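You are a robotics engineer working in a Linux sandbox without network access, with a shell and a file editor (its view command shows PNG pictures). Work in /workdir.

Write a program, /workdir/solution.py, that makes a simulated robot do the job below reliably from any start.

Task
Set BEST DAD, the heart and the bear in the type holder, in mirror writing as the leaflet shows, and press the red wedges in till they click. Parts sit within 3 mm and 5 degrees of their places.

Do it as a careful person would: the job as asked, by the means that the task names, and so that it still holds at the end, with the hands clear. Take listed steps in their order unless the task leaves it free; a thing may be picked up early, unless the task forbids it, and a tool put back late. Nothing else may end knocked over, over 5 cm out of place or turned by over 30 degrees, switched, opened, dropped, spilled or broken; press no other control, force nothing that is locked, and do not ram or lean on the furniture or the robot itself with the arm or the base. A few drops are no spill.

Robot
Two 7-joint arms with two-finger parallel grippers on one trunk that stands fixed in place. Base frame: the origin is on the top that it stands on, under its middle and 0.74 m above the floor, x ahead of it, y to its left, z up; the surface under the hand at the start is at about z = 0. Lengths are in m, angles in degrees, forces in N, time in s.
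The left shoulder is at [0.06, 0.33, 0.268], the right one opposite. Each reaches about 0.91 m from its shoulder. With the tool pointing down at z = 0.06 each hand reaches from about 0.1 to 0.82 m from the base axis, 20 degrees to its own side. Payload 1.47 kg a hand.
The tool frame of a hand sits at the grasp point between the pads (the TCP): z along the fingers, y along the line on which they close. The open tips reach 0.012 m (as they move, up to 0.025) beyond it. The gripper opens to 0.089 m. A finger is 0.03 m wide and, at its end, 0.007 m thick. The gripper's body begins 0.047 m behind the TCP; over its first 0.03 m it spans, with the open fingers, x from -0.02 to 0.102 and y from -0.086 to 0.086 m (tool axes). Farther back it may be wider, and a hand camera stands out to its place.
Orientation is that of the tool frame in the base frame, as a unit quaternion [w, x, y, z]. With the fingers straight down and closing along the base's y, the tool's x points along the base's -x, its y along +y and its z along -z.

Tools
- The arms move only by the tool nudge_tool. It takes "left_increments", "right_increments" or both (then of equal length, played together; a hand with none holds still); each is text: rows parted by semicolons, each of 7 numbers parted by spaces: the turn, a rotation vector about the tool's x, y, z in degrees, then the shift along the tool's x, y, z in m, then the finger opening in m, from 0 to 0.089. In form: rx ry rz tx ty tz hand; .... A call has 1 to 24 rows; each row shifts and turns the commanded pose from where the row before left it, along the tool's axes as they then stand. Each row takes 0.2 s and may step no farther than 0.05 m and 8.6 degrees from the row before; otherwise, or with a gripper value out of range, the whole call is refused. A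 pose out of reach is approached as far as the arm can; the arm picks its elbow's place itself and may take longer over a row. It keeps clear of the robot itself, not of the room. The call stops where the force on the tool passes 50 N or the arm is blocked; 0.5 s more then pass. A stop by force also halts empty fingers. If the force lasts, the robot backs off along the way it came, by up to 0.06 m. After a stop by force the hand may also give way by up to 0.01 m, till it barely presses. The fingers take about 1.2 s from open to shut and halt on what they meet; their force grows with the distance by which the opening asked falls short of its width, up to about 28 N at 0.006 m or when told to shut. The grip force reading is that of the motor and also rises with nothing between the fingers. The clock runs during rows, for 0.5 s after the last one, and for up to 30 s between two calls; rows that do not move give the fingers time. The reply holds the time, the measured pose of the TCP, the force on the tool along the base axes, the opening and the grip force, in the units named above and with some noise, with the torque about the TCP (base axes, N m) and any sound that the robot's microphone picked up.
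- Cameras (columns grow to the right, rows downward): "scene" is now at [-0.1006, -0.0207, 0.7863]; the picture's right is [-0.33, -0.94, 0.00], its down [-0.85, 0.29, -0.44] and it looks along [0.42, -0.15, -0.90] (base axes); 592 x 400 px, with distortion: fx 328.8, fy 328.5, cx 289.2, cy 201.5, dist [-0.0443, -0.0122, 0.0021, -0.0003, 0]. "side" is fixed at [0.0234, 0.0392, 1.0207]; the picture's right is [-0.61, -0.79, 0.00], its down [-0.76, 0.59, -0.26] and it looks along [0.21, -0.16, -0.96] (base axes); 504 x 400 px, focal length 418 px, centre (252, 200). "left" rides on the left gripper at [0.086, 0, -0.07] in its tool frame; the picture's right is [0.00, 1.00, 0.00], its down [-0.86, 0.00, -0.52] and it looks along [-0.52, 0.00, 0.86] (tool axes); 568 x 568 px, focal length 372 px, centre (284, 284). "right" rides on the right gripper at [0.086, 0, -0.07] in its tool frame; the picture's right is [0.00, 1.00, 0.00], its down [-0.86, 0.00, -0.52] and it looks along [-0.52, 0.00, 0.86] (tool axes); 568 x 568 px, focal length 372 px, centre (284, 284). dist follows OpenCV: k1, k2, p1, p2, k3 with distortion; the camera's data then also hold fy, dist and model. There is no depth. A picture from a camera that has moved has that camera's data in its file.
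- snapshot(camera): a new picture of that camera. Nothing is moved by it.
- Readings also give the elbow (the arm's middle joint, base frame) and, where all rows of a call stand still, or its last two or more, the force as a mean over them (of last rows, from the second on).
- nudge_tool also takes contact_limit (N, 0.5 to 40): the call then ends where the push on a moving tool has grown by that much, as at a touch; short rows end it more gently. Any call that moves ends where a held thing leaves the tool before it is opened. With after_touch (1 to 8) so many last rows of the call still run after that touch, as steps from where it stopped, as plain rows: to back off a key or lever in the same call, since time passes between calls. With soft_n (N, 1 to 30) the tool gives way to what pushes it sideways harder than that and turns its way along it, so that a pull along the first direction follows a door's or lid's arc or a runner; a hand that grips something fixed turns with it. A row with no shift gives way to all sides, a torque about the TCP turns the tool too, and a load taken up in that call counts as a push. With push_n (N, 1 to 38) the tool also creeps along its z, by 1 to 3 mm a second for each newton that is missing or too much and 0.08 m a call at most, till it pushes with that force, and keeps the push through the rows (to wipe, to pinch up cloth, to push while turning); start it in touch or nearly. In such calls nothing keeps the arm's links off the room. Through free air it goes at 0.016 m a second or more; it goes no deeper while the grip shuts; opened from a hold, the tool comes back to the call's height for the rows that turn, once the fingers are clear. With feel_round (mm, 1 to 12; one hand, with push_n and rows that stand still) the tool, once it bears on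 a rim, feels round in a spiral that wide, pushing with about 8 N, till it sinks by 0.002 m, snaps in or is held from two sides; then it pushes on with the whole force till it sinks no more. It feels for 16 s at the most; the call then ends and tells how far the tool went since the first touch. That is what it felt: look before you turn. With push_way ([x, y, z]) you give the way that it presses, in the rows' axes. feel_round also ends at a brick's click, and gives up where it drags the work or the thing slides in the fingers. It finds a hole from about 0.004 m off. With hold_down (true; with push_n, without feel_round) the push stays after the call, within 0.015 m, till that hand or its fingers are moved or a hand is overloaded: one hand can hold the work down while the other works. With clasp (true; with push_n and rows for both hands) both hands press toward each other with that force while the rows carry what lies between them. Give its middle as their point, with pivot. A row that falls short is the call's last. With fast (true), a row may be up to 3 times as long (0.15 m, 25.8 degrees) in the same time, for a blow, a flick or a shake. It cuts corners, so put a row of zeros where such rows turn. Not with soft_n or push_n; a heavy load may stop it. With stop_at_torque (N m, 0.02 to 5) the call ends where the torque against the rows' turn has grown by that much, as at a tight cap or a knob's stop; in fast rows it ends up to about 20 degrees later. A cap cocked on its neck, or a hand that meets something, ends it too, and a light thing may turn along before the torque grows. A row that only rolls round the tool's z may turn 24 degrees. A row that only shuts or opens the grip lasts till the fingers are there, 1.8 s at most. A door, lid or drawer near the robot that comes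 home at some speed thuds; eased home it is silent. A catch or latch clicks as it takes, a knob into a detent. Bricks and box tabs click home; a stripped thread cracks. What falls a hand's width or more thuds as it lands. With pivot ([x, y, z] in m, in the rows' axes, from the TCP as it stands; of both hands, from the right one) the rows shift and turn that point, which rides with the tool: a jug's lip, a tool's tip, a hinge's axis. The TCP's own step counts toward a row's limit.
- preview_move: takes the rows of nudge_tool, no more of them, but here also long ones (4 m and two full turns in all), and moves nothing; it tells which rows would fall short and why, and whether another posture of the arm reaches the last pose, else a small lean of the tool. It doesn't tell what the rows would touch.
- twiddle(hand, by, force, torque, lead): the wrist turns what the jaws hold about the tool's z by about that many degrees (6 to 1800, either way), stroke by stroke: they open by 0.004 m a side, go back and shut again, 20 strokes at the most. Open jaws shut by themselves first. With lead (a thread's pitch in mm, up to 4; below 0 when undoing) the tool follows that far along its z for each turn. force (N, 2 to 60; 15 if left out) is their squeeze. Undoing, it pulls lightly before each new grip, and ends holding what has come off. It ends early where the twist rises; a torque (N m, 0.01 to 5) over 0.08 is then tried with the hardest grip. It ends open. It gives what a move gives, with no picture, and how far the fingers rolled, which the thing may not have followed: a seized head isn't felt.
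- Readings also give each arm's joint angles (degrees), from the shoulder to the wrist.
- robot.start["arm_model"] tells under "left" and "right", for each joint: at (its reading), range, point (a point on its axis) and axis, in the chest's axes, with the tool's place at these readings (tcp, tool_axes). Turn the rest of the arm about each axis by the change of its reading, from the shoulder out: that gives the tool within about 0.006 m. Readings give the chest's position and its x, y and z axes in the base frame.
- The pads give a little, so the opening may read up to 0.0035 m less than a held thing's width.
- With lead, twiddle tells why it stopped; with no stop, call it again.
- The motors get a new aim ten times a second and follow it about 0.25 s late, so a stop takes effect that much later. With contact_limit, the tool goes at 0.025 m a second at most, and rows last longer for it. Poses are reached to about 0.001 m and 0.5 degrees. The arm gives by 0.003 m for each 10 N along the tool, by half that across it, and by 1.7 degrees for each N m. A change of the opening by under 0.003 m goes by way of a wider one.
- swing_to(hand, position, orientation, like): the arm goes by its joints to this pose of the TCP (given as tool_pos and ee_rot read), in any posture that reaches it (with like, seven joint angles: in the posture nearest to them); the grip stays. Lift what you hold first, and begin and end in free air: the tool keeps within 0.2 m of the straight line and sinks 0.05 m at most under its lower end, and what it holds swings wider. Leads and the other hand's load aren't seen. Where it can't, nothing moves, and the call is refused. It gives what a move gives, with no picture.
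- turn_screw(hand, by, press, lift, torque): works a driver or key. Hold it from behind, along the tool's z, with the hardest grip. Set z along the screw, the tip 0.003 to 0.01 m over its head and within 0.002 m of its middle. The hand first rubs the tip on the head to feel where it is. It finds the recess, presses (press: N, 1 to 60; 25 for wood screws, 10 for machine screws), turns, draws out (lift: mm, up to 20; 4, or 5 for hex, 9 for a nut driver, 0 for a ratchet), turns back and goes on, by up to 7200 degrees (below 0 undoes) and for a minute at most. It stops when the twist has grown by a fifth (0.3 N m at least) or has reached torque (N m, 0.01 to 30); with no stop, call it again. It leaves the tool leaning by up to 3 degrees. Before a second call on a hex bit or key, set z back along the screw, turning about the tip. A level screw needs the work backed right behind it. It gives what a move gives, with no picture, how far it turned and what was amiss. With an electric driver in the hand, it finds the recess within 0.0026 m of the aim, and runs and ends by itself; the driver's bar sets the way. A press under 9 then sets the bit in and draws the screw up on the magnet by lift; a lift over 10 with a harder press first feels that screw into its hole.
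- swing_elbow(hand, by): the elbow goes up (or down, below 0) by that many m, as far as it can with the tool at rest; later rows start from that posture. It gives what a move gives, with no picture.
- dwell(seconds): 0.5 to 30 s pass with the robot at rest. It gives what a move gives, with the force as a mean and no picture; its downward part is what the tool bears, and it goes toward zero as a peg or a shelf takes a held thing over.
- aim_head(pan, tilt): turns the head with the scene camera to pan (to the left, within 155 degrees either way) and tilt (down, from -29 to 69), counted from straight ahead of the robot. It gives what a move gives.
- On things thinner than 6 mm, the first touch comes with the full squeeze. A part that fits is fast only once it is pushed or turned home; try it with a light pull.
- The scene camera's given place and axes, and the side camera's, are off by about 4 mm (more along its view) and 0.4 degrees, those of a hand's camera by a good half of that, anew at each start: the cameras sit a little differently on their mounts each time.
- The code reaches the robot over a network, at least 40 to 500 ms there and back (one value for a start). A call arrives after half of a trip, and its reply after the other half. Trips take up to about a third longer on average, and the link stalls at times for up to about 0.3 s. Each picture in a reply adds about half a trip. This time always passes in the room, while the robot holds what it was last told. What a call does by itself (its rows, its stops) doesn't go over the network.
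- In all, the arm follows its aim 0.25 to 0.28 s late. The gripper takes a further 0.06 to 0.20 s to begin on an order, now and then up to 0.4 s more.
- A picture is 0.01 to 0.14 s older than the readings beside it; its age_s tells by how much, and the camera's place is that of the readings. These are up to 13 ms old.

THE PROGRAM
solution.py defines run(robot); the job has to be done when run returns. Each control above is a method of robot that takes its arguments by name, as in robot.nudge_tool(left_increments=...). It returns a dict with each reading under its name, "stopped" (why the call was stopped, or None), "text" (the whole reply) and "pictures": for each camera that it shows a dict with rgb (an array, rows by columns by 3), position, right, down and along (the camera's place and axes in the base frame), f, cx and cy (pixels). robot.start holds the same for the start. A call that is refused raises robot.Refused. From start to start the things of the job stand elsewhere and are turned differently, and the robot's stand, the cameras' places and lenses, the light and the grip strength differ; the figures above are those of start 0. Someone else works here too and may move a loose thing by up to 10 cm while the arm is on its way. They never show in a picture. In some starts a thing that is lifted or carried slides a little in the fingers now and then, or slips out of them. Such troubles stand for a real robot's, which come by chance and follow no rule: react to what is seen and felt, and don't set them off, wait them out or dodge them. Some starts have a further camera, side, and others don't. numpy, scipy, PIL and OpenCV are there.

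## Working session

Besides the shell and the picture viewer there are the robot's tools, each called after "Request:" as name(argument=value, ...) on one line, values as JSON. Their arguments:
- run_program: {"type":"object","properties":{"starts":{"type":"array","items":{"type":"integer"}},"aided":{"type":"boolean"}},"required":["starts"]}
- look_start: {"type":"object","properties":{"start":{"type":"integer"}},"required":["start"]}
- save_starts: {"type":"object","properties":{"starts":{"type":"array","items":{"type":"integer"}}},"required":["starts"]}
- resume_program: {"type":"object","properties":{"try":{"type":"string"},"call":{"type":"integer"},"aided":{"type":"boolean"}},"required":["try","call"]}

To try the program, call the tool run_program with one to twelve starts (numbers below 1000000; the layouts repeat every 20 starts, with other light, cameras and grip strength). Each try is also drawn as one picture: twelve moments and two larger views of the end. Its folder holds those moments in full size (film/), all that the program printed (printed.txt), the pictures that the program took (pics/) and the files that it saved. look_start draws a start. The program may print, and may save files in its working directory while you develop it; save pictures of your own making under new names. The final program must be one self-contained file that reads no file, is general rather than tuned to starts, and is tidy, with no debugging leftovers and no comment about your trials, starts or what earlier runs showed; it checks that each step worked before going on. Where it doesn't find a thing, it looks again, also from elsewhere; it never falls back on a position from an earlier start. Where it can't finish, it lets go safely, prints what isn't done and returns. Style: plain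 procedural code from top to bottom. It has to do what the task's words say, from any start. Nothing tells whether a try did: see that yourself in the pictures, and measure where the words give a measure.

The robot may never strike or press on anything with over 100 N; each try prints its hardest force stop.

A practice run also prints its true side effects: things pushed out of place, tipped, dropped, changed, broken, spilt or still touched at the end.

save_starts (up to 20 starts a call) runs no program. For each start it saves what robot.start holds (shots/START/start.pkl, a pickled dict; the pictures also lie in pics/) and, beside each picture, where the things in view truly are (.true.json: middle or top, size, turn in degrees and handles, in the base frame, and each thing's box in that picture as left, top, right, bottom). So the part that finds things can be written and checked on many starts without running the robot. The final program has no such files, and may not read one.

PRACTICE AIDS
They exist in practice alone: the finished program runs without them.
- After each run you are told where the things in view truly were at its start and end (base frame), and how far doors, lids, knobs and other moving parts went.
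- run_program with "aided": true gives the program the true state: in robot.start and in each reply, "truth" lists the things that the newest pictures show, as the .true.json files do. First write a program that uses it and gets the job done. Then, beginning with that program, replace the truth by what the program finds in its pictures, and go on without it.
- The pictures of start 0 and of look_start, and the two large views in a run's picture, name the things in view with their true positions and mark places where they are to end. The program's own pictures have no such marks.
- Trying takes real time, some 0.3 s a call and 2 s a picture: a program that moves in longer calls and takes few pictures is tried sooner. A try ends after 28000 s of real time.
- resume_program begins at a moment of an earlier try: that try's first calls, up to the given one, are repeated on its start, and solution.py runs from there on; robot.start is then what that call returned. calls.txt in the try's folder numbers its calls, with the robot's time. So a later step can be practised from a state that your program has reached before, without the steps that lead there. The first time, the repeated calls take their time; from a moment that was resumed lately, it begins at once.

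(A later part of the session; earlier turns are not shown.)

```bash
cd /workdir && cat src/g_job.py
```

```text
# ---------------------------------------------------------------- looking round

def survey_views(job, ahead):
    """Pictures of the whole table from both hands, high above it."""
    views = []
    for hand in sorted(job["hands"].values(), key=lambda hand: hand["parked"]):
        take_turn(job, hand)
        sign = SIDES[hand["side"]]
        for aside in sorted((0.4, 0.22, 0.04), reverse=hand["parked"]):
            if fly(job, hand, tool_pose([ahead, aside * sign, CEILING], 90 * sign, 14)):
                views.append(look(job, hand))
    return views


def viewpoint(place, yaw, pitch, distance):
    return nudged(tool_pose(place, yaw, pitch), [0, 0, -distance, 0, 0, 0])


def can_look_from(job, hand, pose):
    return posture_fits(hand, pose) and clearance(job, pose, WIDE_OPEN, None) > 0.006


def holder_views(job, hand):
    take_turn(job, hand)
    views = []
    for yaw, pitch, distance in ((80, 0, 0.1), (160, 20, 0.13), (180, -10, 0.07), (255, 0, 0.1)):
        pose = viewpoint(job["holder"][:3, 3], yaw * SIDES[hand["side"]], pitch, distance)
        if can_look_from(job, hand, pose) and fly(job, hand, pose):
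            views.append(look(job, hand))
    return views


def calibrate(job, hand):
    """Work out how the hand's camera sits on its mount from pictures of the holder taken from several sides."""
    for _ in range(3):
        views = holder_views(job, hand)
        holder, mount = fit_pose(views, HOLDER_MODEL, job["holder"], HOLDER_SLACK, mount_slack=MOUNT_SLACK, reaches=LONG_REACHES)
        if len(views) >= 3 and match_score(views, HOLDER_MODEL, holder)[1] > 0.6:
            hand["mount"], job["holder"] = mount, levelled(holder, HOLDER_TOP)
            return views
        park(job, hand)
    raise RuntimeError(f"the {hand['side']} camera doesn't show the holder clearly")


def get_bearings(job):
    for ahead in (0.29, 0.36, 0.43):
        views = survey_views(job, ahead)
        if views and find_furnishings(job, views):
            break
        job["leaflet"] = None
    else:
        raise RuntimeError("the type holder can't be found")
    close_views = [view for hand in sorted(job["hands"].values(), key=lambda hand: hand["parked"]) for view in calibrate(job, hand)]
    for view in views:
        view["camera"] = nudged(view["told"], job["hands"][view["side"]]["mount"])
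    find_furnishings(job, views)
    find_parts(job, views + close_views)


def look_again(job):
    job["surveys"] += 1
    views = survey_views(job, 0.29 + 0.04 * (job["surveys"] % 3))
    find_parts(job, views)


def forget(job, part):
    job["parts"] = [other for other in job["parts"] if other is not part]


def inspect(job, hand, part, yaw):
    """Read the part from close by, from more sides till the reading is clear; tells whether the hand got there."""
    views, yaws, reading = [], [], part
    while len(views) < 4:
        face = reading["pose"][:3, 2]

        def awkward(option):
            towards = -np.array([np.cos(np.radians(option[0])), np.sin(np.radians(option[0])), 0])
            novelty = min([90] + [abs(wrapped(option[0] - seen)) for seen in yaws])
            return 0.2 * abs(wrapped(option[0] - yaw)) - novelty - 60 * towards @ face + option[3]

        styles = [(0 if face_up(reading) else -15, 0.065, 0), (15, 0.08, 50), (-25, 0.08, 60), (35, 0.08, 100),
                  (15, 0.14, 120)]
        for option in sorted([(yaw + step, *style) for step in range(0, 360, 30) for style in styles], key=awkward):
            pose = viewpoint(reading["pose"][:3, 3], *option[:3])
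            if can_look_from(job, hand, pose) and fly(job, hand, pose):
                break
        else:
            break
        yaw = option[0]
        yaws.append(yaw)
        others = [other for other in job["parts"] if other is not part and other["share"] > 0.5] + seated_parts(job)
        views.append(without(look(job, hand), others))
        place = reading["pose"][:3, 3]
        reading = read_part(job, views, place, 0.009, 0.001, 24)
        if reading is None or reading["share"] < 0.5:
            wider = read_part(job, views, place, 0.024, 0.002, 24)
            reading = max(filter(None, [reading, wider]), key=lambda entry: entry["score"], default=None)
        if reading is None or reading["share"] < 0.4:
            forget(job, part)
            return True
        part.update(reading, inspected=True)
        if reading["lead"] > 12 and (face_up(reading) or len(views) > 1):
            break
    return bool(views)


# ---------------------------------------------------------------- handling a part

def holding(job, hand):
    return abs(job["reply"][hand["side"] + "_width"] - hand["load"]["span"] + 0.001) < 0.0045


def let_go(job, hand, width):
    set_opening(job, hand, width)
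    hand["load"] = None
    lift(job, hand)


def approach(job, hand, pose, gap, tolerance):
    """From above the pose, come down to that far over it and line up there."""
    return (move(job, hand, [shifted(pose, [0, 0, gap])], pace=0.005, rest=2, contact_limit=5)
            and settle(job, hand, tolerance))


def pick(job, hand, part, grip):
    if not (travel(job, hand, grip["tool"], grip["width"]) and settle(job, hand, 0.0007)):
        return False
    set_opening(job, hand, grip["width"])
    if not approach(job, hand, grip["tool"], 0.0, 0.0008):
        lift(job, hand)
        return False
    hand["load"] = {**grip["load"], "pose": in_hand(job, hand, grip["tool"] @ grip["load"]["pose"])}
    set_opening(job, hand, 0.0)
    if holding(job, hand) and lift(job, hand) and holding(job, hand):
        forget(job, part)
        return True
    let_go(job, hand, grip["width"])
    return False


def in_hand(job, hand, pose):
    """How a part at this pose comes to sit in the fingers, which draw it to their middle."""
    held = inverse(make_pose(measured_pose(job, hand)[:3, 3], hand["aim"][:3, :3])) @ pose
    return shifted(held, [0, -held[1, 3], 0])


def put_down(job, hand, tool):
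    """Carry the load to above the tool pose, lower it till it touches and let go; gives the part as it then lies."""
    load = hand["load"]
    if not (travel(job, hand, tool, 0.0) and settle(job, hand, 0.001) and holding(job, hand)):
        return None
    if approach(job, hand, tool, 0.005, 0.002):
        move(job, hand, [shifted(tool, [0, 0, -0.006])], pace=0.0015, contact_limit=4)
    part = {"kind": load["kind"], "pose": hand["aim"] @ load["pose"], "share": 0.0, "lead": 0.0, "inspected": False}
    let_go(job, hand, load["span"] + 0.01)
    job["parts"].append(part)
    return part


def empty_hand(job, hand):
    """Put whatever the hand still holds down on a free spot; tells whether it is known where the load went."""
    load = hand["load"]
    lift(job, hand)
    part = {"kind": load["kind"], "pose": hand["aim"] @ load["pose"]}
    grip = {"tool": hand["aim"], "load": load, "width": load["span"] + 0.01, "pitch_after": tool_angles(hand["aim"])[1]}
    for tool in landings(job, hand, part, grip):
        if not holding(job, hand):
            break
        if put_down(job, hand, tool):
            return True
    if holding(job, hand):
        move(job, hand, [shifted(hand["aim"], [0, 0, -TRAVEL_HEIGHT - 0.005])], pace=0.002, contact_limit=3)
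    let_go(job, hand, load["span"] + 0.01)
    return False


def refit_holder(job, view, parts):
    """The holder has a little play on the board: find it anew in a close view, round the given parts."""
    view = without(view, seated_parts(job) + parts)
    slack = [0.002, 0.002, 0.0001, 0.0005, 0.0005, 0.015]
    holder, _ = fit_pose([view], HOLDER_MODEL, job["holder"], slack, reaches=LONG_REACHES[3:])
    found = match_score([view], HOLDER_MODEL, holder)[1] > 0.5
    if found:
        job["holder"] = levelled(holder, HOLDER_TOP)
    return found


def slid_pose(view, kind, expected):
    """Where the view shows a held part, supposing that it may have slid and swung between the fingers."""
    axes = view["tool"][:3, :3]
    guesses = np.array([make_pose(expected[:3, 3] + [0, 0, drop], axes @ turn("y", swing) @ axes.T @ expected[:3, :3])
                        for drop in np.arange(-0.008, 0.0041, 0.002) for swing in range(-30, 31, 5)])
    (scores, poses), = slide_models([view], [(COARSE_MODELS[kind], guesses)], expected[:3, 3], 0.008, 0.001)
    fits = [fit_pose([view], FINE_MODELS[kind], pose, [0.002, 0.001, 0.002, 0.01, 0.06, 0.01], axes)[0]
            for pose in [expected, *poses[np.argsort(-scores)[:5]]]]
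    return max(fits, key=lambda pose: match_score([view], FINE_MODELS[kind], pose)[0])


def measure_hold(job, hand):
    """Find from one picture how the part sits in the fingers and where the holder is; False if the part has slid."""
    view, load = look(job, hand), hand["load"]
    model, expected = FINE_MODELS[load["kind"]], view["tool"] @ load["pose"]
    firm, _ = fit_pose([view], model, expected, [0.001, 0.0005, 0.00003, 0.001, 0.001, 0.005], expected[:3, :3])
    slid = slid_pose(view, load["kind"], expected)
    (firm_score, firm_share), (slid_score, slid_share) = (match_score([view], model, pose) for pose in (firm, slid))
    distance, angle = difference(firm, slid)
    unmoved = (firm_share > 0.38 and difference(firm, expected)[0] < 0.0018
               and (distance < 0.006 and angle < 4 or firm_score > 0.85 * slid_score))
    if unmoved or slid_share > 0.42:
        hand["load"] = {**load, "pose": inverse(view["tool"]) @ (firm if unmoved else slid)}
    return unmoved and refit_holder(job, view, [{"kind": load["kind"], "pose": firm}])


def height_in_seat(job, hand, seat):
    return (measured_pose(job, hand) @ hand["load"]["pose"])[2, 3] - (job["holder"] @ seat["pose"])[2, 3]


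def lower_into_seat(job, hand, seat):
    """Bring the load down to the floor of its slot; where it meets the rim, measure again, and at last feel for the slot."""
    for attempt in range(4):
        if not (travel(job, hand, entry_pose(job, seat, hand["load"]), 0.0) and holding(job, hand) and measure_hold(job, hand)):
            return False
        if seat_clearance(job, seat, hand["load"], None) < -0.0005:
            return False
        entry = entry_pose(job, seat, hand["load"])
        move(job, hand, [raised(entry, outer_points(0.0, hand["load"]))], rest=2)
        if settle(job, hand, 0.0006) and approach(job, hand, entry, SLOT_DEPTH + 0.002, 0.0004):
            move(job, hand, [shifted(entry, [0, 0, -0.003])], pace=0.0015, contact_limit=5)
        if attempt >= 2 and 0.003 < height_in_seat(job, hand, seat) < SLOT_DEPTH + 0.003 and holding(job, hand):
            move(job, hand, [], rest=3, push_n=8, feel_round=2)
        if not holding(job, hand):
            return False
        if height_in_seat(job, hand, seat) < 0.003:
            return True
        lift(job, hand)
    return False


def press_wedge(job, hand, seat):
    """Press on the wedge with the shut finger tips, turned across the row, till it clicks."""
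    clicks = job["clicks"]
    top = transform(job["holder"] @ seat["pose"], [-0.002, 0, SIZES["wedge"][2] / 2])
    for yaw in (90, -90):
        tool = viewpoint(top, heading(job["holder"]) + yaw, 0, tip_reach(0.0))
        if job["clicks"] == clicks and posture_fits(hand, tool) and fly(job, hand, tool, 0.0):
            set_opening(job, hand, 0.0)
            move(job, hand, [shifted(tool, [0, 0, -0.003])], pace=0.002, contact_limit=4)
            move(job, hand, [], rest=10, push_n=25)
            lift(job, hand)
    return job["clicks"] > clicks


def sits_in_seat(job, views, seat):
    """Whether the views show the right part, the right way round, down in its seat."""
    kind, model = seat["kind"], face_only(FINE_MODELS[seat["kind"]])
    goal = nudged(job["holder"] @ seat["pose"], [-0.0005, 0, 0, 0, 0, 0])
    pose, _ = fit_pose(views, model, goal, [0.001, 0.001, 0.00005, 0.002, 0.002, 0.02], reaches=LONG_REACHES[4:])
    distance, angle = difference(pose, goal)
    return distance < 0.0016 and angle < 4 and match_score(views, model, pose)[1] > (0.35 if kind == "wedge" else 0.45)


def check_seats(job, hand, seats):
    """Look at the seats, from a second side where there is doubt; gives those whose part isn't in place."""
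    yaw = tool_angles(hand["aim"])[0]
    for side in (yaw, 180, yaw + 180):
        middle = np.mean([(job["holder"] @ seat["pose"])[:3, 3] for seat in seats], 0)
        pose = viewpoint(middle, side, 15, 0.08 if len(seats) == 1 else 0.12)
        if can_look_from(job, hand, pose) and fly(job, hand, pose):
            view = look(job, hand)
            refit_holder(job, view, [])
            seats = [seat for seat in seats if not sits_in_seat(job, [view], seat)]
        if not seats:
            break
    return seats


def unseat(job, seat):
    """Count the seat's part as loose again, to be looked at and set anew."""
    seat["filled"] = False
    job["parts"].append({"kind": seat["kind"], "pose": job["holder"] @ seat["pose"], "share": 1.0, "lead": 0.0,
                         "inspected": False})


def set_in(job, hand, seat):
    """Set the held part into its seat and push it up against its neighbour; tells whether all went as foreseen."""
    clicks = job["clicks"]
    if not lower_into_seat(job, hand, seat):
        return empty_hand(job, hand)
    if seat["kind"] != "wedge":
        move(job, hand, [shifted(hand["aim"], [0, 0, 0.001])], pace=0.002)
        push = job["holder"][:3, 0] * (seat["gap"] + 0.0012)
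        move(job, hand, [shifted(hand["aim"], push)], pace=0.001, contact_limit=8)
    let_go(job, hand, hand["load"]["span"] + 0.007)
    seat["filled"] = True
    if seat["kind"] == "wedge":
        seat["clicked"] = job["clicks"] > clicks or press_wedge(job, hand, seat)
    if not seat["clicked"] and check_seats(job, hand, [seat]):
        unseat(job, seat)
    return True


# ---------------------------------------------------------------- the job

def likeliest_part(job, kind):
    """The loose part most likely to be of this kind: one that is read as such, else one that can't be read yet."""
    def doubt(part):
        return (part["kind"] != kind) * (3 if not face_up(part) else 4 + part["lead"] / 100) + (not face_up(part)) - part["share"]

    options = [part for part in job["parts"] if (part["kind"] == "wedge") == (kind == "wedge")
               and (part["kind"] == kind or not face_up(part) or not part["inspected"] and part["lead"] < 25)]
    return min(options, key=doubt, default=None)


def hands_for(job, part):
    """The hands in the order of how well the part lies for them; the one at work is kept if it will do."""
    def cost(hand):
        return abs(np.linalg.norm(part["pose"][:2, 3] - hand["shoulder"]) - 0.42) + 0.06 * hand["parked"]

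    return sorted(job["hands"].values(), key=cost)


def shift_part(job, hand, part, plan):
    grip, tool = plan
    return pick(job, hand, part, grip) and (put_down(job, hand, tool) is not None or empty_hand(job, hand))


def advance(job, hand, part, seat):
    """Take the part one step on: into its seat, onto its foot or to a better place.

    Gives True if that went as foreseen, False if something has to be looked for, and None if this hand can't do it.
    """
    take_turn(job, hand)
    guess = next(setting_grips(job, hand, part, seat), None) if face_up(part) and part["kind"] == seat["kind"] else None
    if not inspect(job, hand, part, tool_angles(guess["tool"] if guess else hand["aim"])[0]):
        return None
    if not any(other is part for other in job["parts"]):
        return False
    if face_up(part) and part["kind"] != seat["kind"]:
        return True
    if face_up(part):
        for grip in islice(setting_grips(job, hand, part, seat), 8):
            if feasible(job, hand, grip, entry_pose(job, seat, grip["load"])):
                return pick(job, hand, part, grip) and set_in(job, hand, seat)
    central = abs(transform(inverse(job["board"]), part["pose"][:3, 3])[0]) < 0.3
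    plan = not face_up(part) and central and plan_shift(job, hand, part, True) or plan_shift(job, hand, part, False, seat)
    return shift_part(job, hand, part, plan) if plan else None


def make_room(job, part):
    """Take away the nearest neighbour that can be gripped."""
    distance = {id(other): difference(other["pose"], part["pose"])[0] for other in job["parts"]}
    for other in sorted(job["parts"], key=lambda other: distance[id(other)]):
        if other is not part and distance[id(other)] < 0.08:
            hand = hands_for(job, other)[0]
            take_turn(job, hand)
            if inspect(job, hand, other, tool_angles(hand["aim"])[0]) and any(known is other for known in job["parts"]):
                plan = plan_shift(job, hand, other, False)
                if plan:
                    return shift_part(job, hand, other, plan)
    return False


def fill_seat(job, seat):
    surveys = job["surveys"]
    for _ in range(20):
        part, went_well = likeliest_part(job, seat["kind"]), False
        if part is not None:
            steps = (advance(job, hand, part, seat) for hand in hands_for(job, part))
            went_well = next((result for result in steps if result is not None), None)
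            went_well = make_room(job, part) if went_well is None else went_well
        if seat["filled"] or not went_well and job["surveys"] - surveys == 5:
            return
        if not went_well:
            look_again(job)


def fill_and_check(job, seats):
    for _ in range(2):
        for seat in seats:
            if not seat["filled"]:
                fill_seat(job, seat)
            if not seat["filled"]:
                raise RuntimeError(f"the {seat['kind']} couldn't be set")
        hand = min(job["hands"].values(), key=lambda hand: hand["parked"])
        missing = check_seats(job, hand, [seat for seat in job["seats"] if seat["filled"] and not seat["clicked"]])
        if not missing:
            return
        for seat in missing:
            unseat(job, seat)
    raise RuntimeError("a part doesn't stay in its place")


def run(robot):
    job = {"robot": robot, "reply": robot.start, "clicks": 0, "surveys": 0, "leaflet": None, "parts": [],
           "seats": list_seats(), "hands": {}}
    for side, sign in SIDES.items():
        hand = {"side": side, "shoulder": SHOULDER * [1, sign], "mount": np.zeros(6), "width": WIDE_OPEN,
                "load": None, "parked": False}
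        job["hands"][side] = {**hand, "aim": measured_pose(job, hand)}
    try:
        for hand in job["hands"].values():
            unwind(job, hand, 90 * SIDES[hand["side"]])
        get_bearings(job)
        fill_and_check(job, [seat for seat in job["seats"] if seat["kind"] != "wedge"])
        fill_and_check(job, job["seats"])
    except (RuntimeError, robot.Refused) as trouble:
        print("Stopped:", trouble)
    try:
        for hand in job["hands"].values():
            if hand["load"]:
                empty_hand(job, hand)
            park(job, hand)
    except (RuntimeError, robot.Refused) as trouble:
        print("The hands aren't parked:", trouble)
    undone = [seat["kind"] + (" not clicked" if seat["filled"] else " not set") for seat in job["seats"]
              if not seat["filled"] or seat["kind"] == "wedge" and not seat["clicked"]]
    print("Not done: " + ", ".join(undone) if undone else "All parts are set and the three wedges have clicked.")
```

```bash
cd /workdir && cat src/c_vision.py src/d_search.py; cat devlog.py; cat lg.sh; cat /tmp/t4.py
```

```text
# ---------------------------------------------------------------- matching edge models to pictures
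HOLDER_SLACK = [0.005, 0.005, 0.001, 0.003, 0.003, 0.03]
MOUNT_SLACK = [0.003, 0.003, 0.005, 0.005, 0.005, 0.005]
LONG_REACHES = (0.008, 0.006, 0.004, 0.003, 0.002, 0.001, 0.0007, 0.0005, 0.0005)


def gradients(rgb):
    """Gradients of each colour with the slow shading taken out, relative to the local brightness."""
    image = rgb.astype(np.float32)
    sharp = cv2.GaussianBlur(image, (0, 0), 0.7) - 0.8 * cv2.GaussianBlur(image, (0, 0), 3.0)
    level = cv2.GaussianBlur(image.mean(2), (0, 0), 5.0)[..., None] + 15
    return [cv2.Sobel(sharp, cv2.CV_32F, dx, 1 - dx, scale=1 / 8) / level for dx in (1, 0)]


def make_view(picture, mount_error, width):
    """A hand camera's picture with its corrected pose, its sharp gradients and a mask of what the hand hides."""
    u, _, vt = np.linalg.svd(np.array([picture["right"], picture["down"], picture["along"]]).T)
    told = make_pose(picture["position"], u @ vt)
    view = {"told": told, "camera": nudged(told, mount_error), "rgb": picture["rgb"], "f": picture["f"],
            "centre": np.array([picture["cx"], picture["cy"]]) - 0.5, "tool": told @ inverse(CAMERA_MOUNT)}
    view["gx"], view["gy"] = gradients(picture["rgb"])
    hidden = np.zeros(picture["rgb"].shape[:2], np.uint8)
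    hidden[-38:] = 1
    for low, high in finger_boxes(width):
        high = np.maximum(high, [0, -1, -0.04])
        corners = box_points(np.maximum(low, [-1, -1, -0.05]), high, 1.0)
        pixels = project(view, transform(view["tool"], corners))
        cv2.fillConvexPoly(hidden, cv2.convexHull(np.round(pixels).astype(np.int32)), 1)
    view["free"] = cv2.erode(1 - hidden, np.ones((7, 7), np.uint8), borderValue=0)
    return view


def project(view, points):
    seen = (points - view["camera"][:3, 3]) @ view["camera"][:3, :3]
    return seen[..., :2] / np.maximum(seen[..., 2:], 0.005) * view["f"] + view["centre"]


def sample(image, pixels):
    grid = pixels.astype(np.float32).reshape(len(pixels), -1, 2)
    values = cv2.remap(image, grid, None, cv2.INTER_LINEAR, borderMode=cv2.BORDER_REPLICATE)
    return values.reshape(pixels.shape[:-1] + image.shape[2:])


def seen_edges(view, model, poses):
    """Model points as the view shows them at one or many poses: points, pixels, normals and weights."""
    axes, place = poses[..., :3, :3], poses[..., None, :3, 3]
    back = np.swapaxes(axes, -1, -2)
    sight = (view["camera"][:3, 3] - place) @ axes - model["points"]
    distance = np.linalg.norm(sight, axis=-1)
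    face, side = ((sight * model[key]).sum(-1) / distance for key in ("face", "side"))
    points = model["points"] - ((side > 0) * model["relief"])[..., None] * model["face"]
    placed = points @ back + place
    pixels = project(view, placed)
    along = project(view, placed + 1e-4 * model["along"] @ back) - pixels
    length = np.linalg.norm(along, axis=-1) + 1e-9
    normals = np.stack([-along[..., 1], along[..., 0]], -1) / length[..., None]
    facing = np.where(model["printed"], (face - 0.15) / 0.3, (np.maximum(face, side) - 0.02) / 0.1)
    column, row = (np.clip(np.round(pixels[..., k]), 0, view["free"].shape[1 - k] - 1).astype(int) for k in (0, 1))
    weights = np.clip(facing, 0, 1) * np.minimum(length * distance / view["f"] / 1e-4, 1) * view["free"][row, column]
    return points, pixels, normals, weights * model["weight"]


def edge_strength(gx, gy, normals, dark_inside):
    """How much the gradients look like an edge with these normals; printed edges must darken inwards."""
    across = gx * normals[..., :1] + gy * normals[..., 1:]
    lengthwise = gy * normals[..., :1] - gx * normals[..., 1:]
    plain = np.sqrt((across ** 2).sum(-1))
    strength = np.where(dark_inside, 1.7 * across[..., 1], plain)
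    return np.maximum(strength - np.sqrt((lengthwise ** 2).sum(-1)), 0), plain


def evidence(strength, dark_inside):
    return strength / (strength + np.where(dark_inside, 0.08, 0.025))


def find_edges(view, model, pose, reach):
    """Search along each seen model point's normal, up to reach (m), for the likeliest edge in the picture."""
    points, pixels, normals, weights = seen_edges(view, model, pose)
    use = weights > 0.05
    if not use.any():
        return None
    points, pixels, normals, weights = points[use], pixels[use], normals[use], weights[use]
    dark_inside = model["dark_inside"][use, None]
    span = max(reach * view["f"] / np.linalg.norm(pose[:3, 3] - view["camera"][:3, 3]), 1.0)
    steps = np.arange(-np.ceil(span) - 1, np.ceil(span) + 1.1, 0.5)
    line = pixels[:, None] + steps[:, None] * normals[:, None]
    strength, plain = edge_strength(sample(view["gx"], line), sample(view["gy"], line), normals[:, None], dark_inside)
    before, here, after = plain[:, :-4], plain[:, 2:-2], plain[:, 4:]
    peak = (here >= plain[:, 1:-3]) & (here > plain[:, 3:-1])
    offsets = steps[2:-2] + np.clip(0.5 * (after - before) / np.maximum(2 * here - before - after, 1e-6), -0.5, 0.5)
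    merit = peak * evidence(strength[:, 2:-2], dark_inside) * np.exp(-0.5 * (offsets / span) ** 2)
    best = (np.arange(len(points)), merit.argmax(1))
    return {"points": points, "normals": normals, "pixels": pixels + offsets[best][:, None] * normals,
            "merit": merit[best], "weights": weights, "span": span}


def match_score(views, model, pose):
    """Edge length that the pictures bear out beyond chance, and the share of the model's edges that they bear out."""
    found = [edges for view in views if (edges := find_edges(view, model, pose, 0.0005))]
    length = sum(edges["weights"].sum() for edges in found)
    borne = sum(edges["weights"] @ edges["merit"] for edges in found)
    return borne - CHANCE * length, borne / max(length, 20.0)


def fit_pose(views, model, pose, slack, frame=np.eye(3), mount_slack=None, reaches=(0.0016, 0.001, 0.0007, 0.0005)):
    """Move the model onto the pictures' edges.

    slack says how far the pose may be off along and about the axes of frame (m, rad). With mount_slack the error of
    the camera's mount is fitted too, and the views are corrected by it. Returns the pose and that error.
    """
    scale = np.concatenate([slack, [] if mount_slack is None else mount_slack])

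    def apply(values):
        step = values * scale
        axes = Rotation.from_rotvec(frame @ step[3:6]).as_matrix() @ pose[:3, :3]
        if mount_slack is not None:
            for view in views:
                view["camera"] = nudged(view["told"], step[6:])
        return make_pose(pose[:3, 3] + frame @ step[:3], axes)

    def misses(values, found):
        moved = apply(values)
        return np.concatenate([((project(view, transform(moved, edges["points"])) - edges["pixels"])
                                * edges["normals"]).sum(1) / edges["span"] for view, edges in found])

    values = np.zeros(len(scale))
    for reach in reaches:
        moved = apply(values)
        found = [(view, edges) for view in views if (edges := find_edges(view, model, moved, reach))]
        if not found:
            break
        trust = np.concatenate([edges["weights"] * edges["merit"] for _, edges in found])
        miss = misses(values, found)
        slopes = np.stack([misses(values + 1e-3 * unit, found) - miss for unit in np.eye(len(scale))], 1) / 1e-3
        step = np.zeros(len(scale))
        for _ in range(4):
            weighted = slopes.T * (trust / (0.25 + (miss + slopes @ step) ** 2))
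            step = -np.linalg.solve(weighted @ slopes + np.eye(len(scale)), weighted @ miss + values)
        values = values + step
    return apply(values), (values * scale)[6:]


# ---------------------------------------------------------------- finding things

def top_view(view, middle, half, step):
    """The view redrawn as if taken straight down, with one pixel for each step at the height of middle."""
    counts = np.round(np.broadcast_to(half, 2) / step).astype(int)
    x, y = np.meshgrid(np.arange(-counts[0], counts[0] + 1), np.arange(counts[1], -counts[1] - 1, -1))
    ground = middle + step * np.stack([x, y, 0 * x], -1)
    pixels = project(view, ground)
    eye = view["camera"][:3, 3]
    top = {"camera": make_pose(eye, np.diag([1.0, -1.0, -1.0])), "f": (eye[2] - middle[2]) / step, "ground": ground,
           "centre": counts + (eye - middle)[:2] * [1, -1] / step, "rgb": sample(view["rgb"], pixels),
           "free": cv2.erode(sample(view["free"], pixels), np.ones((3, 3), np.uint8))}
    top["gx"], top["gy"] = (gradient * top["free"][..., None] for gradient in gradients(top["rgb"]))
    return top


def edge_maps(top):
    """Evidence for plain and for printed edges of 16 directions, at half the resolution."""
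    maps = []
    for dark_inside in (False, True):
        for angle in np.arange(8 + 8 * dark_inside) * np.pi / 8:
            strength, _ = edge_strength(top["gx"], top["gy"], np.float32([np.cos(angle), np.sin(angle)]), dark_inside)
            merit = cv2.dilate(np.float32(evidence(strength, dark_inside)), np.ones((3, 3)))
            maps.append(((merit - 1.3 * CHANCE) * top["free"])[::2, ::2])
    return np.array(maps, np.float32)


def slide_models(views, guesses, middle, reach, step):
    """Slide each guess, a model with many poses, level over the pictures; gives the best scores and their poses."""
    shifts = int(round(reach / step))
    window = 2 * shifts + 1
    totals = [np.zeros((len(poses), window ** 2), np.float32) for _, poses in guesses]
    for view in views:
        top = top_view(view, middle, step * (shifts + round(0.046 / step)), step / 2)
        maps = sliding_window_view(edge_maps(top), (window, window), (1, 2))
        top["free"] = np.ones_like(top["free"])
        for total, (model, poses) in zip(totals, guesses):
            _, pixels, normals, weights = seen_edges(top, model, poses)
            use = weights.max(0) > 0
            direction = np.round(np.arctan2(normals[:, use, 1], normals[:, use, 0]) * 8 / np.pi).astype(int)
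            layer = np.where(model["dark_inside"][use], 8 + direction % 16, direction % 8)
            cells = np.clip(np.round(pixels[:, use] / 2).astype(int) - shifts, 0, maps.shape[1] - 1)
            patches = maps[layer, cells[..., 1], cells[..., 0]].reshape(len(poses), use.sum(), -1)
            total += (np.float32(weights[:, None, use]) @ patches)[:, 0]
    results = []
    for total, (_, poses) in zip(totals, guesses):
        row, column = np.divmod(total.argmax(1), window)
        moved = poses.copy()
        moved[:, 0, 3] += (column - shifts) * step
        moved[:, 1, 3] -= (row - shifts) * step
        results.append((total.max(1), moved))
    return results


def half_height(kind, axes):
    """How far a part with these axes reaches below its middle."""
    return np.abs(axes[2]) @ SIZES[kind] / 2 + (RELIEF if axes[2, 2] < -0.9 else 0.0)


def supports(job, place):
    """Planes on which a part near this place may rest: the table, the board, the board's rim or the holder."""
    local = transform(inverse(job["board"]), [*place[:2], 0])[:2]
    beyond = np.abs(local) - BOARD_SIZE[:2] / 2
    heights = [0.0] * int(beyond.max() > -0.005) + [BOARD_SIZE[2]] * int(beyond.max() < 0.015)
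    if (np.abs(local) < HOLDER_SIZE[:2] / 2 + 0.005).all():
        heights += [HOLDER_TOP + lift for lift in (-SLOT_DEPTH, 0.0, 0.0118)]
    planes = [make_pose([*place[:2], height]) for height in heights]
    if -0.01 < beyond.max() < 0.04:
        axis = beyond.argmax()
        outward = job["board"][:3, axis] * np.sign(local[axis])
        for slope in np.radians([12, 24]):
            axes = Rotation.from_rotvec(np.cross([0, 0, slope], outward)).as_matrix()
            planes.append(make_pose([*place[:2], BOARD_SIZE[2] - beyond.max() * np.tan(slope)], axes))
    return planes


def warmth(rgb):
    """Above 0.15 or so for wood and red, about 0 for paper and metal, below 0 for blue."""
    return (rgb[..., 0].astype(np.float32) - rgb[..., 2]) / (rgb.sum(-1, dtype=np.float32) + 9)


def colour_fits(views, kind, pose):
    """A wedge is red all over; the other parts are mostly wood."""
    points = transform(pose, box_points(-0.38 * SIZES[kind], 0.38 * SIZES[kind], 0.005))
    pixels = [project(view, points)[None] for view in views]
    colours = np.vstack([sample(view["rgb"], at)[sample(view["free"], at) > 0] for view, at in zip(views, pixels)])
    red, green, blue = colours.T.astype(float)
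    all_red = ((red > 1.6 * green) & (red - green > 3 * (green - blue))).sum() > 0.7 * len(colours)
    return all_red == (kind == "wedge") and (warmth(colours) > 0.1).sum() > 0.4 * len(colours)


def face_up(part):
    return part["pose"][2, 2] > 0.8


def same_reading(first, second):
    """Whether two readings agree: on where the face points and, if it points up, on what it shows and which way."""
    axes = first["pose"][:3, :3].T @ second["pose"][:3, :3]
    along = abs(axes[0, 0]) if first["kind"] == "wedge" else axes[0, 0]
    return axes[2, 2] > 0.8 and (not face_up(first) or first["kind"] == second["kind"] and along > 0.8)


def read_part(job, views, place, reach, step, tries):
    """What part lies within reach of the place, and how: the best reading with its lead over any other one."""
    yaws = turn("z", np.arange(0, 360, 6 if step < 0.0015 else 10)[:, None])
    guesses, labels = [], []
    for plane in supports(job, place):
        leaning = plane[2, 2] < 0.999
        for kind, model in COARSE_MODELS.items():
            for rest in RESTS[:1 if leaning else None]:
                poses = np.tile(np.eye(4), (len(yaws), 1, 1))
                poses[:, :3, :3] = plane[:3, :3] @ yaws @ rest
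                poses[:, :3, 3] = plane[:3, 3] + [0, 0, half_height(kind, rest) / plane[2, 2]]
                guesses.append((model, poses))
                labels.append((kind, leaning))
    peaks = []
    for label, (scores, poses) in zip(labels, slide_models(views, guesses, np.array([*place[:2], 0.02]), reach, step)):
        tops = np.flatnonzero((scores >= np.roll(scores, 1)) & (scores > np.roll(scores, -1)))
        tops = tops[tops < len(yaws) // 2] if label[0] == "wedge" and poses[0, 2, 2] ** 2 > 0.999 else tops
        peaks += [(scores[index], *label, poses[index]) for index in tops]
    readings = []
    for _, kind, leaning, pose in sorted(peaks, key=lambda peak: -peak[0]):
        if not colour_fits(views, kind, pose):
            continue
        slack = [0.002, 0.002, 0.002, 0.08, 0.08, 0.1] if leaning else [0.002, 0.002, 0.0003, 0.004, 0.004, 0.1]
        pose, _ = fit_pose(views, FINE_MODELS[kind], pose, slack)
        score, share = match_score(views, FINE_MODELS[kind], pose)
        readings.append({"kind": kind, "pose": pose, "score": score * (0.85 if leaning else 1), "share": share})
        if len(readings) == tries:
            break
    if not readings:
        return None
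    best = max(readings, key=lambda reading: reading["score"])
    best["lead"] = best["score"] - max([0] + [other["score"] for other in readings if not same_reading(best, other)])
< truncated lines 279-284 >
...[1] // 2, mask.shape[0] // 2)
    inner, outer = (tuple(2 * np.round(extent[::-1] / step / 2).astype(int) + 1) for extent in (size, size + 2 * margin))
    best = (-np.inf, None)
    for yaw in np.arange(-20, 20.1, 0.5):
        matrix = cv2.getRotationMatrix2D(centre, -yaw, 1)
        turned = cv2.warpAffine(np.float32(mask), matrix, mask.shape[::-1])
        inside, around = (cv2.boxFilter(turned, -1, box, normalize=False, borderType=cv2.BORDER_CONSTANT)
                          for box in (inner, outer))
        _, merit, _, pixel = cv2.minMaxLoc(2 * inside - around)
        if merit > best[0]:
            column, row = cv2.invertAffineTransform(matrix) @ [*pixel, 1]
            best = (merit, make_pose(ground[0, 0] + [column * step, -row * step, 0], turn("z", yaw - 90)))
    return best[1]


def find_furnishings(job, views):
    """Find the blue board, the holder on it and the foot of the white leaflet behind it."""
    tops = [top_view(view, np.array([0.3, 0, 0.005]), [0.34, 0.6], 0.002) for view in views]
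    ground, seen = tops[0]["ground"], sum(top["free"] for top in tops)
    colour = sum(warmth(top["rgb"]) * top["free"] for top in tops) / np.maximum(seen, 1)
    board = find_patch((seen > 0) & (colour < 0.02), ground, BOARD_SIZE[:2], 0.02)
    board, _ = fit_pose(views, BOARD_MODEL, board, HOLDER_SLACK, reaches=LONG_REACHES)
    holder, _ = fit_pose(views, HOLDER_MODEL, levelled(board, HOLDER_TOP), HOLDER_SLACK, reaches=LONG_REACHES)
    job["board"], job["holder"] = levelled(board, BOARD_SIZE[2] / 2), levelled(holder, HOLDER_TOP)
    behind = transform(inverse(job["board"]), ground)[..., 1] > BOARD_SIZE[1] / 2 + 0.008
    paper = behind & (seen > 0) & (colour < 0.55 * np.median(colour[seen > 0]))
    foot = find_patch(paper & (np.cumsum(paper, 1) <= 10), ground, np.array([LEAFLET_SIZE[0], 0.02]), 0.02)
    job["leaflet"] = nudged(foot, [0, -0.01, -0.005, 0, 0, 0])
    return match_score(views, HOLDER_MODEL, holder)[1] > 0.45


def corner_places(job, views):
    """Places on the free table where the pictures show corners, as any block makes them; the clearest come first."""
    corners = []
    for view in views:
        top = top_view(view, np.array([0.3, view["camera"][1, 3], 0.02]), [0.34, 0.42], 0.001)
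        products = (top["gx"] * top["gx"], top["gx"] * top["gy"], top["gy"] * top["gy"])
        xx, xy, yy = (cv2.GaussianBlur(product.sum(2), (0, 0), 9) for product in products)
        least = np.sqrt(np.maximum((xx + yy) / 2 - np.hypot((xx - yy) / 2, xy), 0))
        warm = cv2.blur(np.float32(warmth(top["rgb"]) > 0.12), (21, 21)) > 0.25
        peaks = (least == cv2.dilate(least, np.ones((15, 15)))) & (least > 0.02) & warm
        corners += zip(least[peaks], top["ground"][peaks])
    places = []
    for _, place in sorted(corners, key=lambda corner: -corner[0]):
        in_reach = abs(transform(inverse(job["board"]), place)[0]) < 0.48 and 0 < place[0] < 0.6
        new = all(np.linalg.norm(place - other) > 0.012 for other in places)
        if in_reach and new and room_clearance(job, place[None]) > 0.005:
            places.append(place)
    return places


def shows(view, place, radius):
    """Whether the view shows all round this place."""
    ring = place + radius * np.array([[0, 0, 0], [1, 0, 0], [-1, 0, 0], [0, 1, 0], [0, -1, 0]])
    return sample(view["free"], project(view, ring)[None]).all()


def without(view, parts):
    """The view with these parts masked out."""
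    free = view["free"].copy()
    for part in parts:
        half = SIZES[part["kind"]] / 2 + 0.001
        pixels = project(view, transform(part["pose"], box_points(-half, half, 1.0)))
        cv2.fillConvexPoly(free, cv2.convexHull(np.round(pixels).astype(np.int32)), 0)
    return {**view, "free": free}


def find_parts(job, views):
    """Replace the list of loose parts by what these views show."""
    parts = []
    for place in corner_places(job, views):
        known = seated_parts(job) + [part for part in parts if part["share"] > 0.5]
        showing = [view for view in views if shows(view, place, 0.02)]
        if not showing or any(box_distance(place, part["pose"], SIZES[part["kind"]]) < 0.006 for part in known):
            continue
        showing.sort(key=lambda view: np.linalg.norm(view["camera"][:3, 3] - place))
        part = read_part(job, [without(view, known) for view in showing[:2]], place, 0.022, 0.002, 10)
        if part and part["share"] > 0.35 and part["score"] > 20:
            parts.append(part)
    job["parts"] = []
    for part in sorted(parts, key=lambda part: -part["score"]):
        if not any(overlap(part, other) for other in job["parts"] + seated_parts(job)):
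            job["parts"].append({**part, "inspected": False})


def overlap(first, second):
    core = transform(first["pose"], box_points(-SIZES[first["kind"]] / 4, SIZES[first["kind"]] / 4, 0.004))
    return box_distance(core, second["pose"], SIZES[second["kind"]]) < 0


# ================= development logging (not part of the final program)
import pickle as _pk, time as _tm, traceback as _tb
_J = {}
_LOG = open("log.txt", "w")
def _log(*a):
    j = _J.get("job")
    print("%6.1f" % (j["reply"]["time"] if j else 0), *a, file=_LOG, flush=True)
def _rest(p):
    z = p[2, :3]; k = np.abs(z).argmax()
    return ("+" if z[k] > 0 else "-") + "xyz"[k] + "%d" % np.degrees(np.arccos(min(1, abs(z[k]))))
def _part(p):
    if not isinstance(p, dict): return str(p)
    return "%s %s (%.4f %.4f %.4f) yaw %.1f sc %.0f sh %.2f lead %.0f" % (p["kind"], _rest(p["pose"]), *p["pose"][:3, 3], heading(p["pose"]), p.get("score", 0), p.get("share", 0), p.get("lead", 0))
def _tool(p):
    return "(%.4f %.4f %.4f | %.0f %.0f %.0f)" % (*p[:3, 3], *tool_angles(p))
def _wrap(name, after=None, before=None):
    f = globals()[name]
    def g(*a, **k):
        if before: before(*a, **k)
        t = _tm.process_time(); r = f(*a, **k); _J["cpu_" + name] = _J.get("cpu_" + name, 0) + _tm.process_time() - t
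        if after: after(r, *a, **k)
        return r
    globals()[name] = g
def _cmd(r, job, name, **k):
    _J["job"] = job; _J["n"] = _J.get("n", 0) + 1
    side = k.get("hand") or k.get("camera") or ("left" if "left_increments" in k else "right")
    for line in r["text"].split("\n"):
        if "leant" in line or "slid" in line or "left the" in line: _log("   !!", line)
    if r.get("heard") or r["stopped"] and "contact_limit" not in k or "out of reach" in r["text"] or "push_n" in k:
        _log("   !", name, side, "heard", r.get("heard"), "| stopped", (r["stopped"] or "")[:150], "| w", r[side + "_width"], "F", r[side + "_force"], r["text"][:260].replace("\n", " / ") if "out of reach" in r["text"] or "push_n" in k else "")
    _J["side"] = side
def _mv(r, job, hand, poses, **k):
    if "contact_limit" in k and not (r and k.get("rest")):
        s = hand["side"]; e = (measured_pose(job, hand)[:3, 3] - poses[-1][:3, 3]) * 1000
        _log("     guard", "free" if r else "STOP", "off", np.round(e, 1), "F", job["reply"][s + "_force"], "w", job["reply"][s + "_width"], "" if r or "as much as was asked" in (job["reply"]["stopped"] or "") else (job["reply"]["stopped"] or "reach")[:90])
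def _d(a, b):
    d = inverse(a) @ b
    return "%s%s" % (np.round(d[:3, 3] * 1000, 1), np.round(Rotation.from_matrix(d[:3, :3]).as_rotvec(degrees=True), 1))
def _hold(r, job, hand):
    _log("   hold", r, "pic", _J["pic"], _d(_J["load0"], hand["load"]["pose"]), "free", _J["slid"], "holder", np.round((job["holder"] - _J["h0"])[:2, 3] * 1000, 1), "%.2f" % heading(job["holder"]), "sh", np.round(_J["ms"][-3:], 2))
_wrap("slid_pose", lambda r, view, kind, expected: _J.update(slid=_d(expected, r)))
_wrap("settle", lambda r, job, hand, tol: _log("     settle", r, _J["s0"], "->", "%.1f" % (1000 * difference(measured_pose(job, hand), hand["aim"])[0]), "calls", _J["n"] - _J["n0"]) if _J["n"] - _J["n0"] > 2 or _J["s0"][0] > 3.5 or _J["s0"][1] > 0.7 else None,
      lambda job, hand, tol: _J.update(n0=_J["n"], s0=np.round(np.array(difference(measured_pose(job, hand), hand["aim"])) * [1000, 1], 1)))
_wrap("fit_pose", lambda r, v, m, p, *a, **k: _J.update(fit=(p, r[0])))
def _reach(r, job, hand, poses):
    _J["prev"] = _J.get("prev", 0) + 1
    if not r: _log("     unreachable", hand["side"], _tool(poses[-1]), job["robot"].preview_move(**increments(hand, [hand["aim"]] + poses))["text"][:170].split("(", 1)[-1], "of", len(poses))
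def _view(r, picture, mount, width):
    job = _J["job"]; _J["pic"] = _J.get("pic", 0) + 1
    side = min(SIDES, key=lambda s: np.linalg.norm(np.array(job["reply"][s + "_tool_pos"]) - r["tool"][:3, 3]))
    _pk.dump(({x: y for x, y in job.items() if x not in ("robot", "reply")}, side, picture, {x: y for x, y in job["reply"].items() if x != "pictures"}), open("s%03d.pkl" % _J["pic"], "wb"))
_wrap("make_view", _view)
def _sw(r, job, hand, yaw):
    q = np.array(job["reply"][hand["side"] + "_joint angles"]); e = np.abs(q - plain_posture(hand, hand["aim"])).max()
    if e > 12 or np.abs(q - _J["q0"])[:6].max() > 70: _log("     swing", hand["side"], _tool(hand["aim"]), np.round(_J["q0"]).astype(int), np.round(q).astype(int), "off plain %.0f" % e)
_wrap("swing", _sw, lambda job, hand, yaw: _J.update(q0=np.array(job["reply"][hand["side"] + "_joint angles"])))
_J["ms"] = []
_wrap("command", _cmd); _wrap("move", _mv); _wrap("reachable", _reach)
_wrap("match_score", lambda r, *a: _J.update(ms=_J["ms"][-20:] + [r[1]]))
_wrap("measure_hold", _hold, lambda job, hand: _J.update(load0=hand["load"]["pose"], h0=job["holder"]))
_wrap("read_part", lambda r, job, views, place, reach, *a: _log("   read pic", _J["pic"], len(views), _part(r)) if a[1] > 12 else None)
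_wrap("find_parts", lambda r, job, v: [_log("  found", _part(p)) for p in job["parts"]])
_wrap("find_furnishings", lambda r, job, v: _log("furnishings", r, len(v), "share %.2f" % _J["ms"][-1], *["%s %s %.1f" % (k, np.round(job[k][:2, 3], 4), heading(job[k])) for k in ("board", "holder", "leaflet")]))
_wrap("calibrate", lambda r, job, hand: _log("calibrated", hand["side"], len(r), np.round(hand["mount"] * 1000, 1), "share %.2f" % _J["ms"][-1], np.round(job["holder"][:2, 3], 4)))
_wrap("fill_seat", lambda r, job, seat: _log("seat", seat["kind"], "filled", seat["filled"], "clicked", seat["clicked"]))
_wrap("advance", lambda r, *a: _log(" advance ->", r) if r is not True else None, lambda job, hand, part, seat: _log(" advance", seat["kind"], hand["side"], _part(part)))
_wrap("pick", lambda r, job, hand, part, grip: _log("  pick", r, _tool(grip["tool"]), "open %.3f" % grip["width"], "w", job["reply"][hand["side"] + "_width"], "in hand", np.round(grip["load"]["pose"][:3, 3] * 1000, 1)))
_wrap("put_down", lambda r, job, hand, tool: _log("  put_down", _tool(tool), _part(r)))
_wrap("lower_into_seat", lambda r, job, hand, seat: _log("  lowered", r, "height %.1f" % (1000 * height_in_seat(job, hand, seat))))
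_wrap("sits_in_seat", lambda r, job, v, seat: _log("     sits", seat["kind"], r, "pic", _J["pic"], _d(*_J["fit"]), "%.2f" % _J["ms"][-1]))
_wrap("travel", lambda r, job, hand, end, w: None if r else _log("     no travel", hand["side"], _tool(hand["aim"]), _tool(end)))
for _n in ("look_again", "empty_hand", "make_room", "press_wedge", "unwind"):
    _wrap(_n, None, lambda *a, _n=_n: _log("#", _n))
for _n in ("plan_shift", "grips", "find_route"): _wrap(_n)
_run = run
def run(robot):
    try: _run(robot)
    except Exception: _log(_tb.format_exc()); print(_tb.format_exc()[-600:])
    _log("end calls", _J.get("n"), "previews", _J.get("prev"), "pics", _J.get("pic"), "cpu %.0f" % _tm.process_time(), {k[4:]: round(v) for k, v in _J.items() if k[:4] == "cpu_" and v > 3})
#!/bin/bash
# lg.sh run [from to]: compact log
awk -v a=${2:-0} -v b=${3:-99999} '$1>=a && $1<=b' runs/$1/log.txt | grep -v "guard free\|  found\|seat .* filled True" | sed 's/^ *//; s/   */ /g; s/\[ */[/g; s/ *\]/]/g; s/0\.\([0-9][0-9][0-9]\)[0-9]/.\1/g; s/; another posture of the arm reaches the last pose)/ AP/; s/the arm would meet/meets/; s/stopped stopped in row.*as was asked.*| w/guard w/' | cut -c1-190 | uniq -f1 -c | sed 's/^ *1 //; s/^ *\([0-9]*\) /\1x /'
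exec(open('/workdir/dev.py').read())
class R:
    def preview_move(s,**k): return {'text':'every row is in reach'}
def truth(s):
    best=[]
    for f in glob.glob(f'/workdir/shots/{s}/pics/*.true.json'):
        d=json.load(open(f)); d=d['things'] if isinstance(d,dict) else d
        d=[t for t in d if 'size' in t]
        for t in d:
            if not any(t['name']==b['name'] and t['centre']==b['centre'] for b in best): best.append(t)
    return best
def kindof(t):
    if 'wedge' in t['name']: return 'wedge'
    if 'heart' in t['name']: return 'heart'
    return [k for k in SIZES if abs(SIZES[k][0]-t['size'][0])<.0004][0]
for s in map(int,sys.argv[1:]):
    T=truth(s); job=mkjob(T); lf=[t for t in T if t['name']=='type leaflet'][0]
    job.update(robot=R(),leaflet=make_pose([*lf['centre'][:2],0],turn('z',lf['yaw']))@make_pose([0,-0.0965,0]),seats=list_seats(),parts=[])
    job['hands']={k:dict(side=k,shoulder=np.array([.06,.33*g]),width=.089,load=None,parked=False,aim=tool_pose([.3,.1*g,.1],90*g)) for k,g in SIDES.items()}
    for t in T:
        if t['name'][:4] in('type','sett'): continue
        k=kindof(t); rest=np.eye(3)
        if t['tilt']>80: rest=turn('x',90) if abs(t['foot_top_z'][1]-t['foot_top_z'][0]-.022)<.0006 else turn('y',90)
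        job['parts'].append(dict(kind=k,pose=make_pose(t['centre'],turn('z',t['yaw'])@rest),share=.7,lead=30,inspected=False))
    out=[];t0=time.time()
    for seat in job['seats']:
        cand=[p for p in job['parts'] if p['kind']==seat['kind']]
        if not cand: out.append(seat['kind']+':none'); seat['filled']=True; continue
        part=cand[0]; txt=''
        for step in range(5):
            done=None
            for hi,hand in enumerate(hands_for(job,part)):
                if face_up(part):
                    for _,g in zip(range(8),setting_grips(job,hand,part,seat)):
                        if feasible(job,hand,g,entry_pose(job,seat,g['load'])): done='set'; break
                if not done:
                    central = abs(transform(inverse(job["board"]), part["pose"][:3, 3])[0]) < 0.3
                    plan=not face_up(part) and central and plan_shift(job,hand,part,True); done='turn'
                    if not plan: plan=plan_shift(job,hand,part,False,seat); done='shift'
                    if plan: part['pose']=plan[1]@plan[0]['load']['pose']
                    else: done=None
                if done: break
            txt+=('' if done=='set' and not hi else '/'+str(done)+('2' if hi else ''))
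            if done in('set',None): break
        if txt: out.append(seat['kind']+txt+('@%s'%np.round(part['pose'][:2,3],2) if 'None' in txt or '2' in txt else ''))
        if len(sys.argv)==2: print(seat['kind'],txt,time.time()-t0)
        forget(job,part); seat['filled']=True
    print(s,out,'%.1fs'%(time.time()-t0))
```

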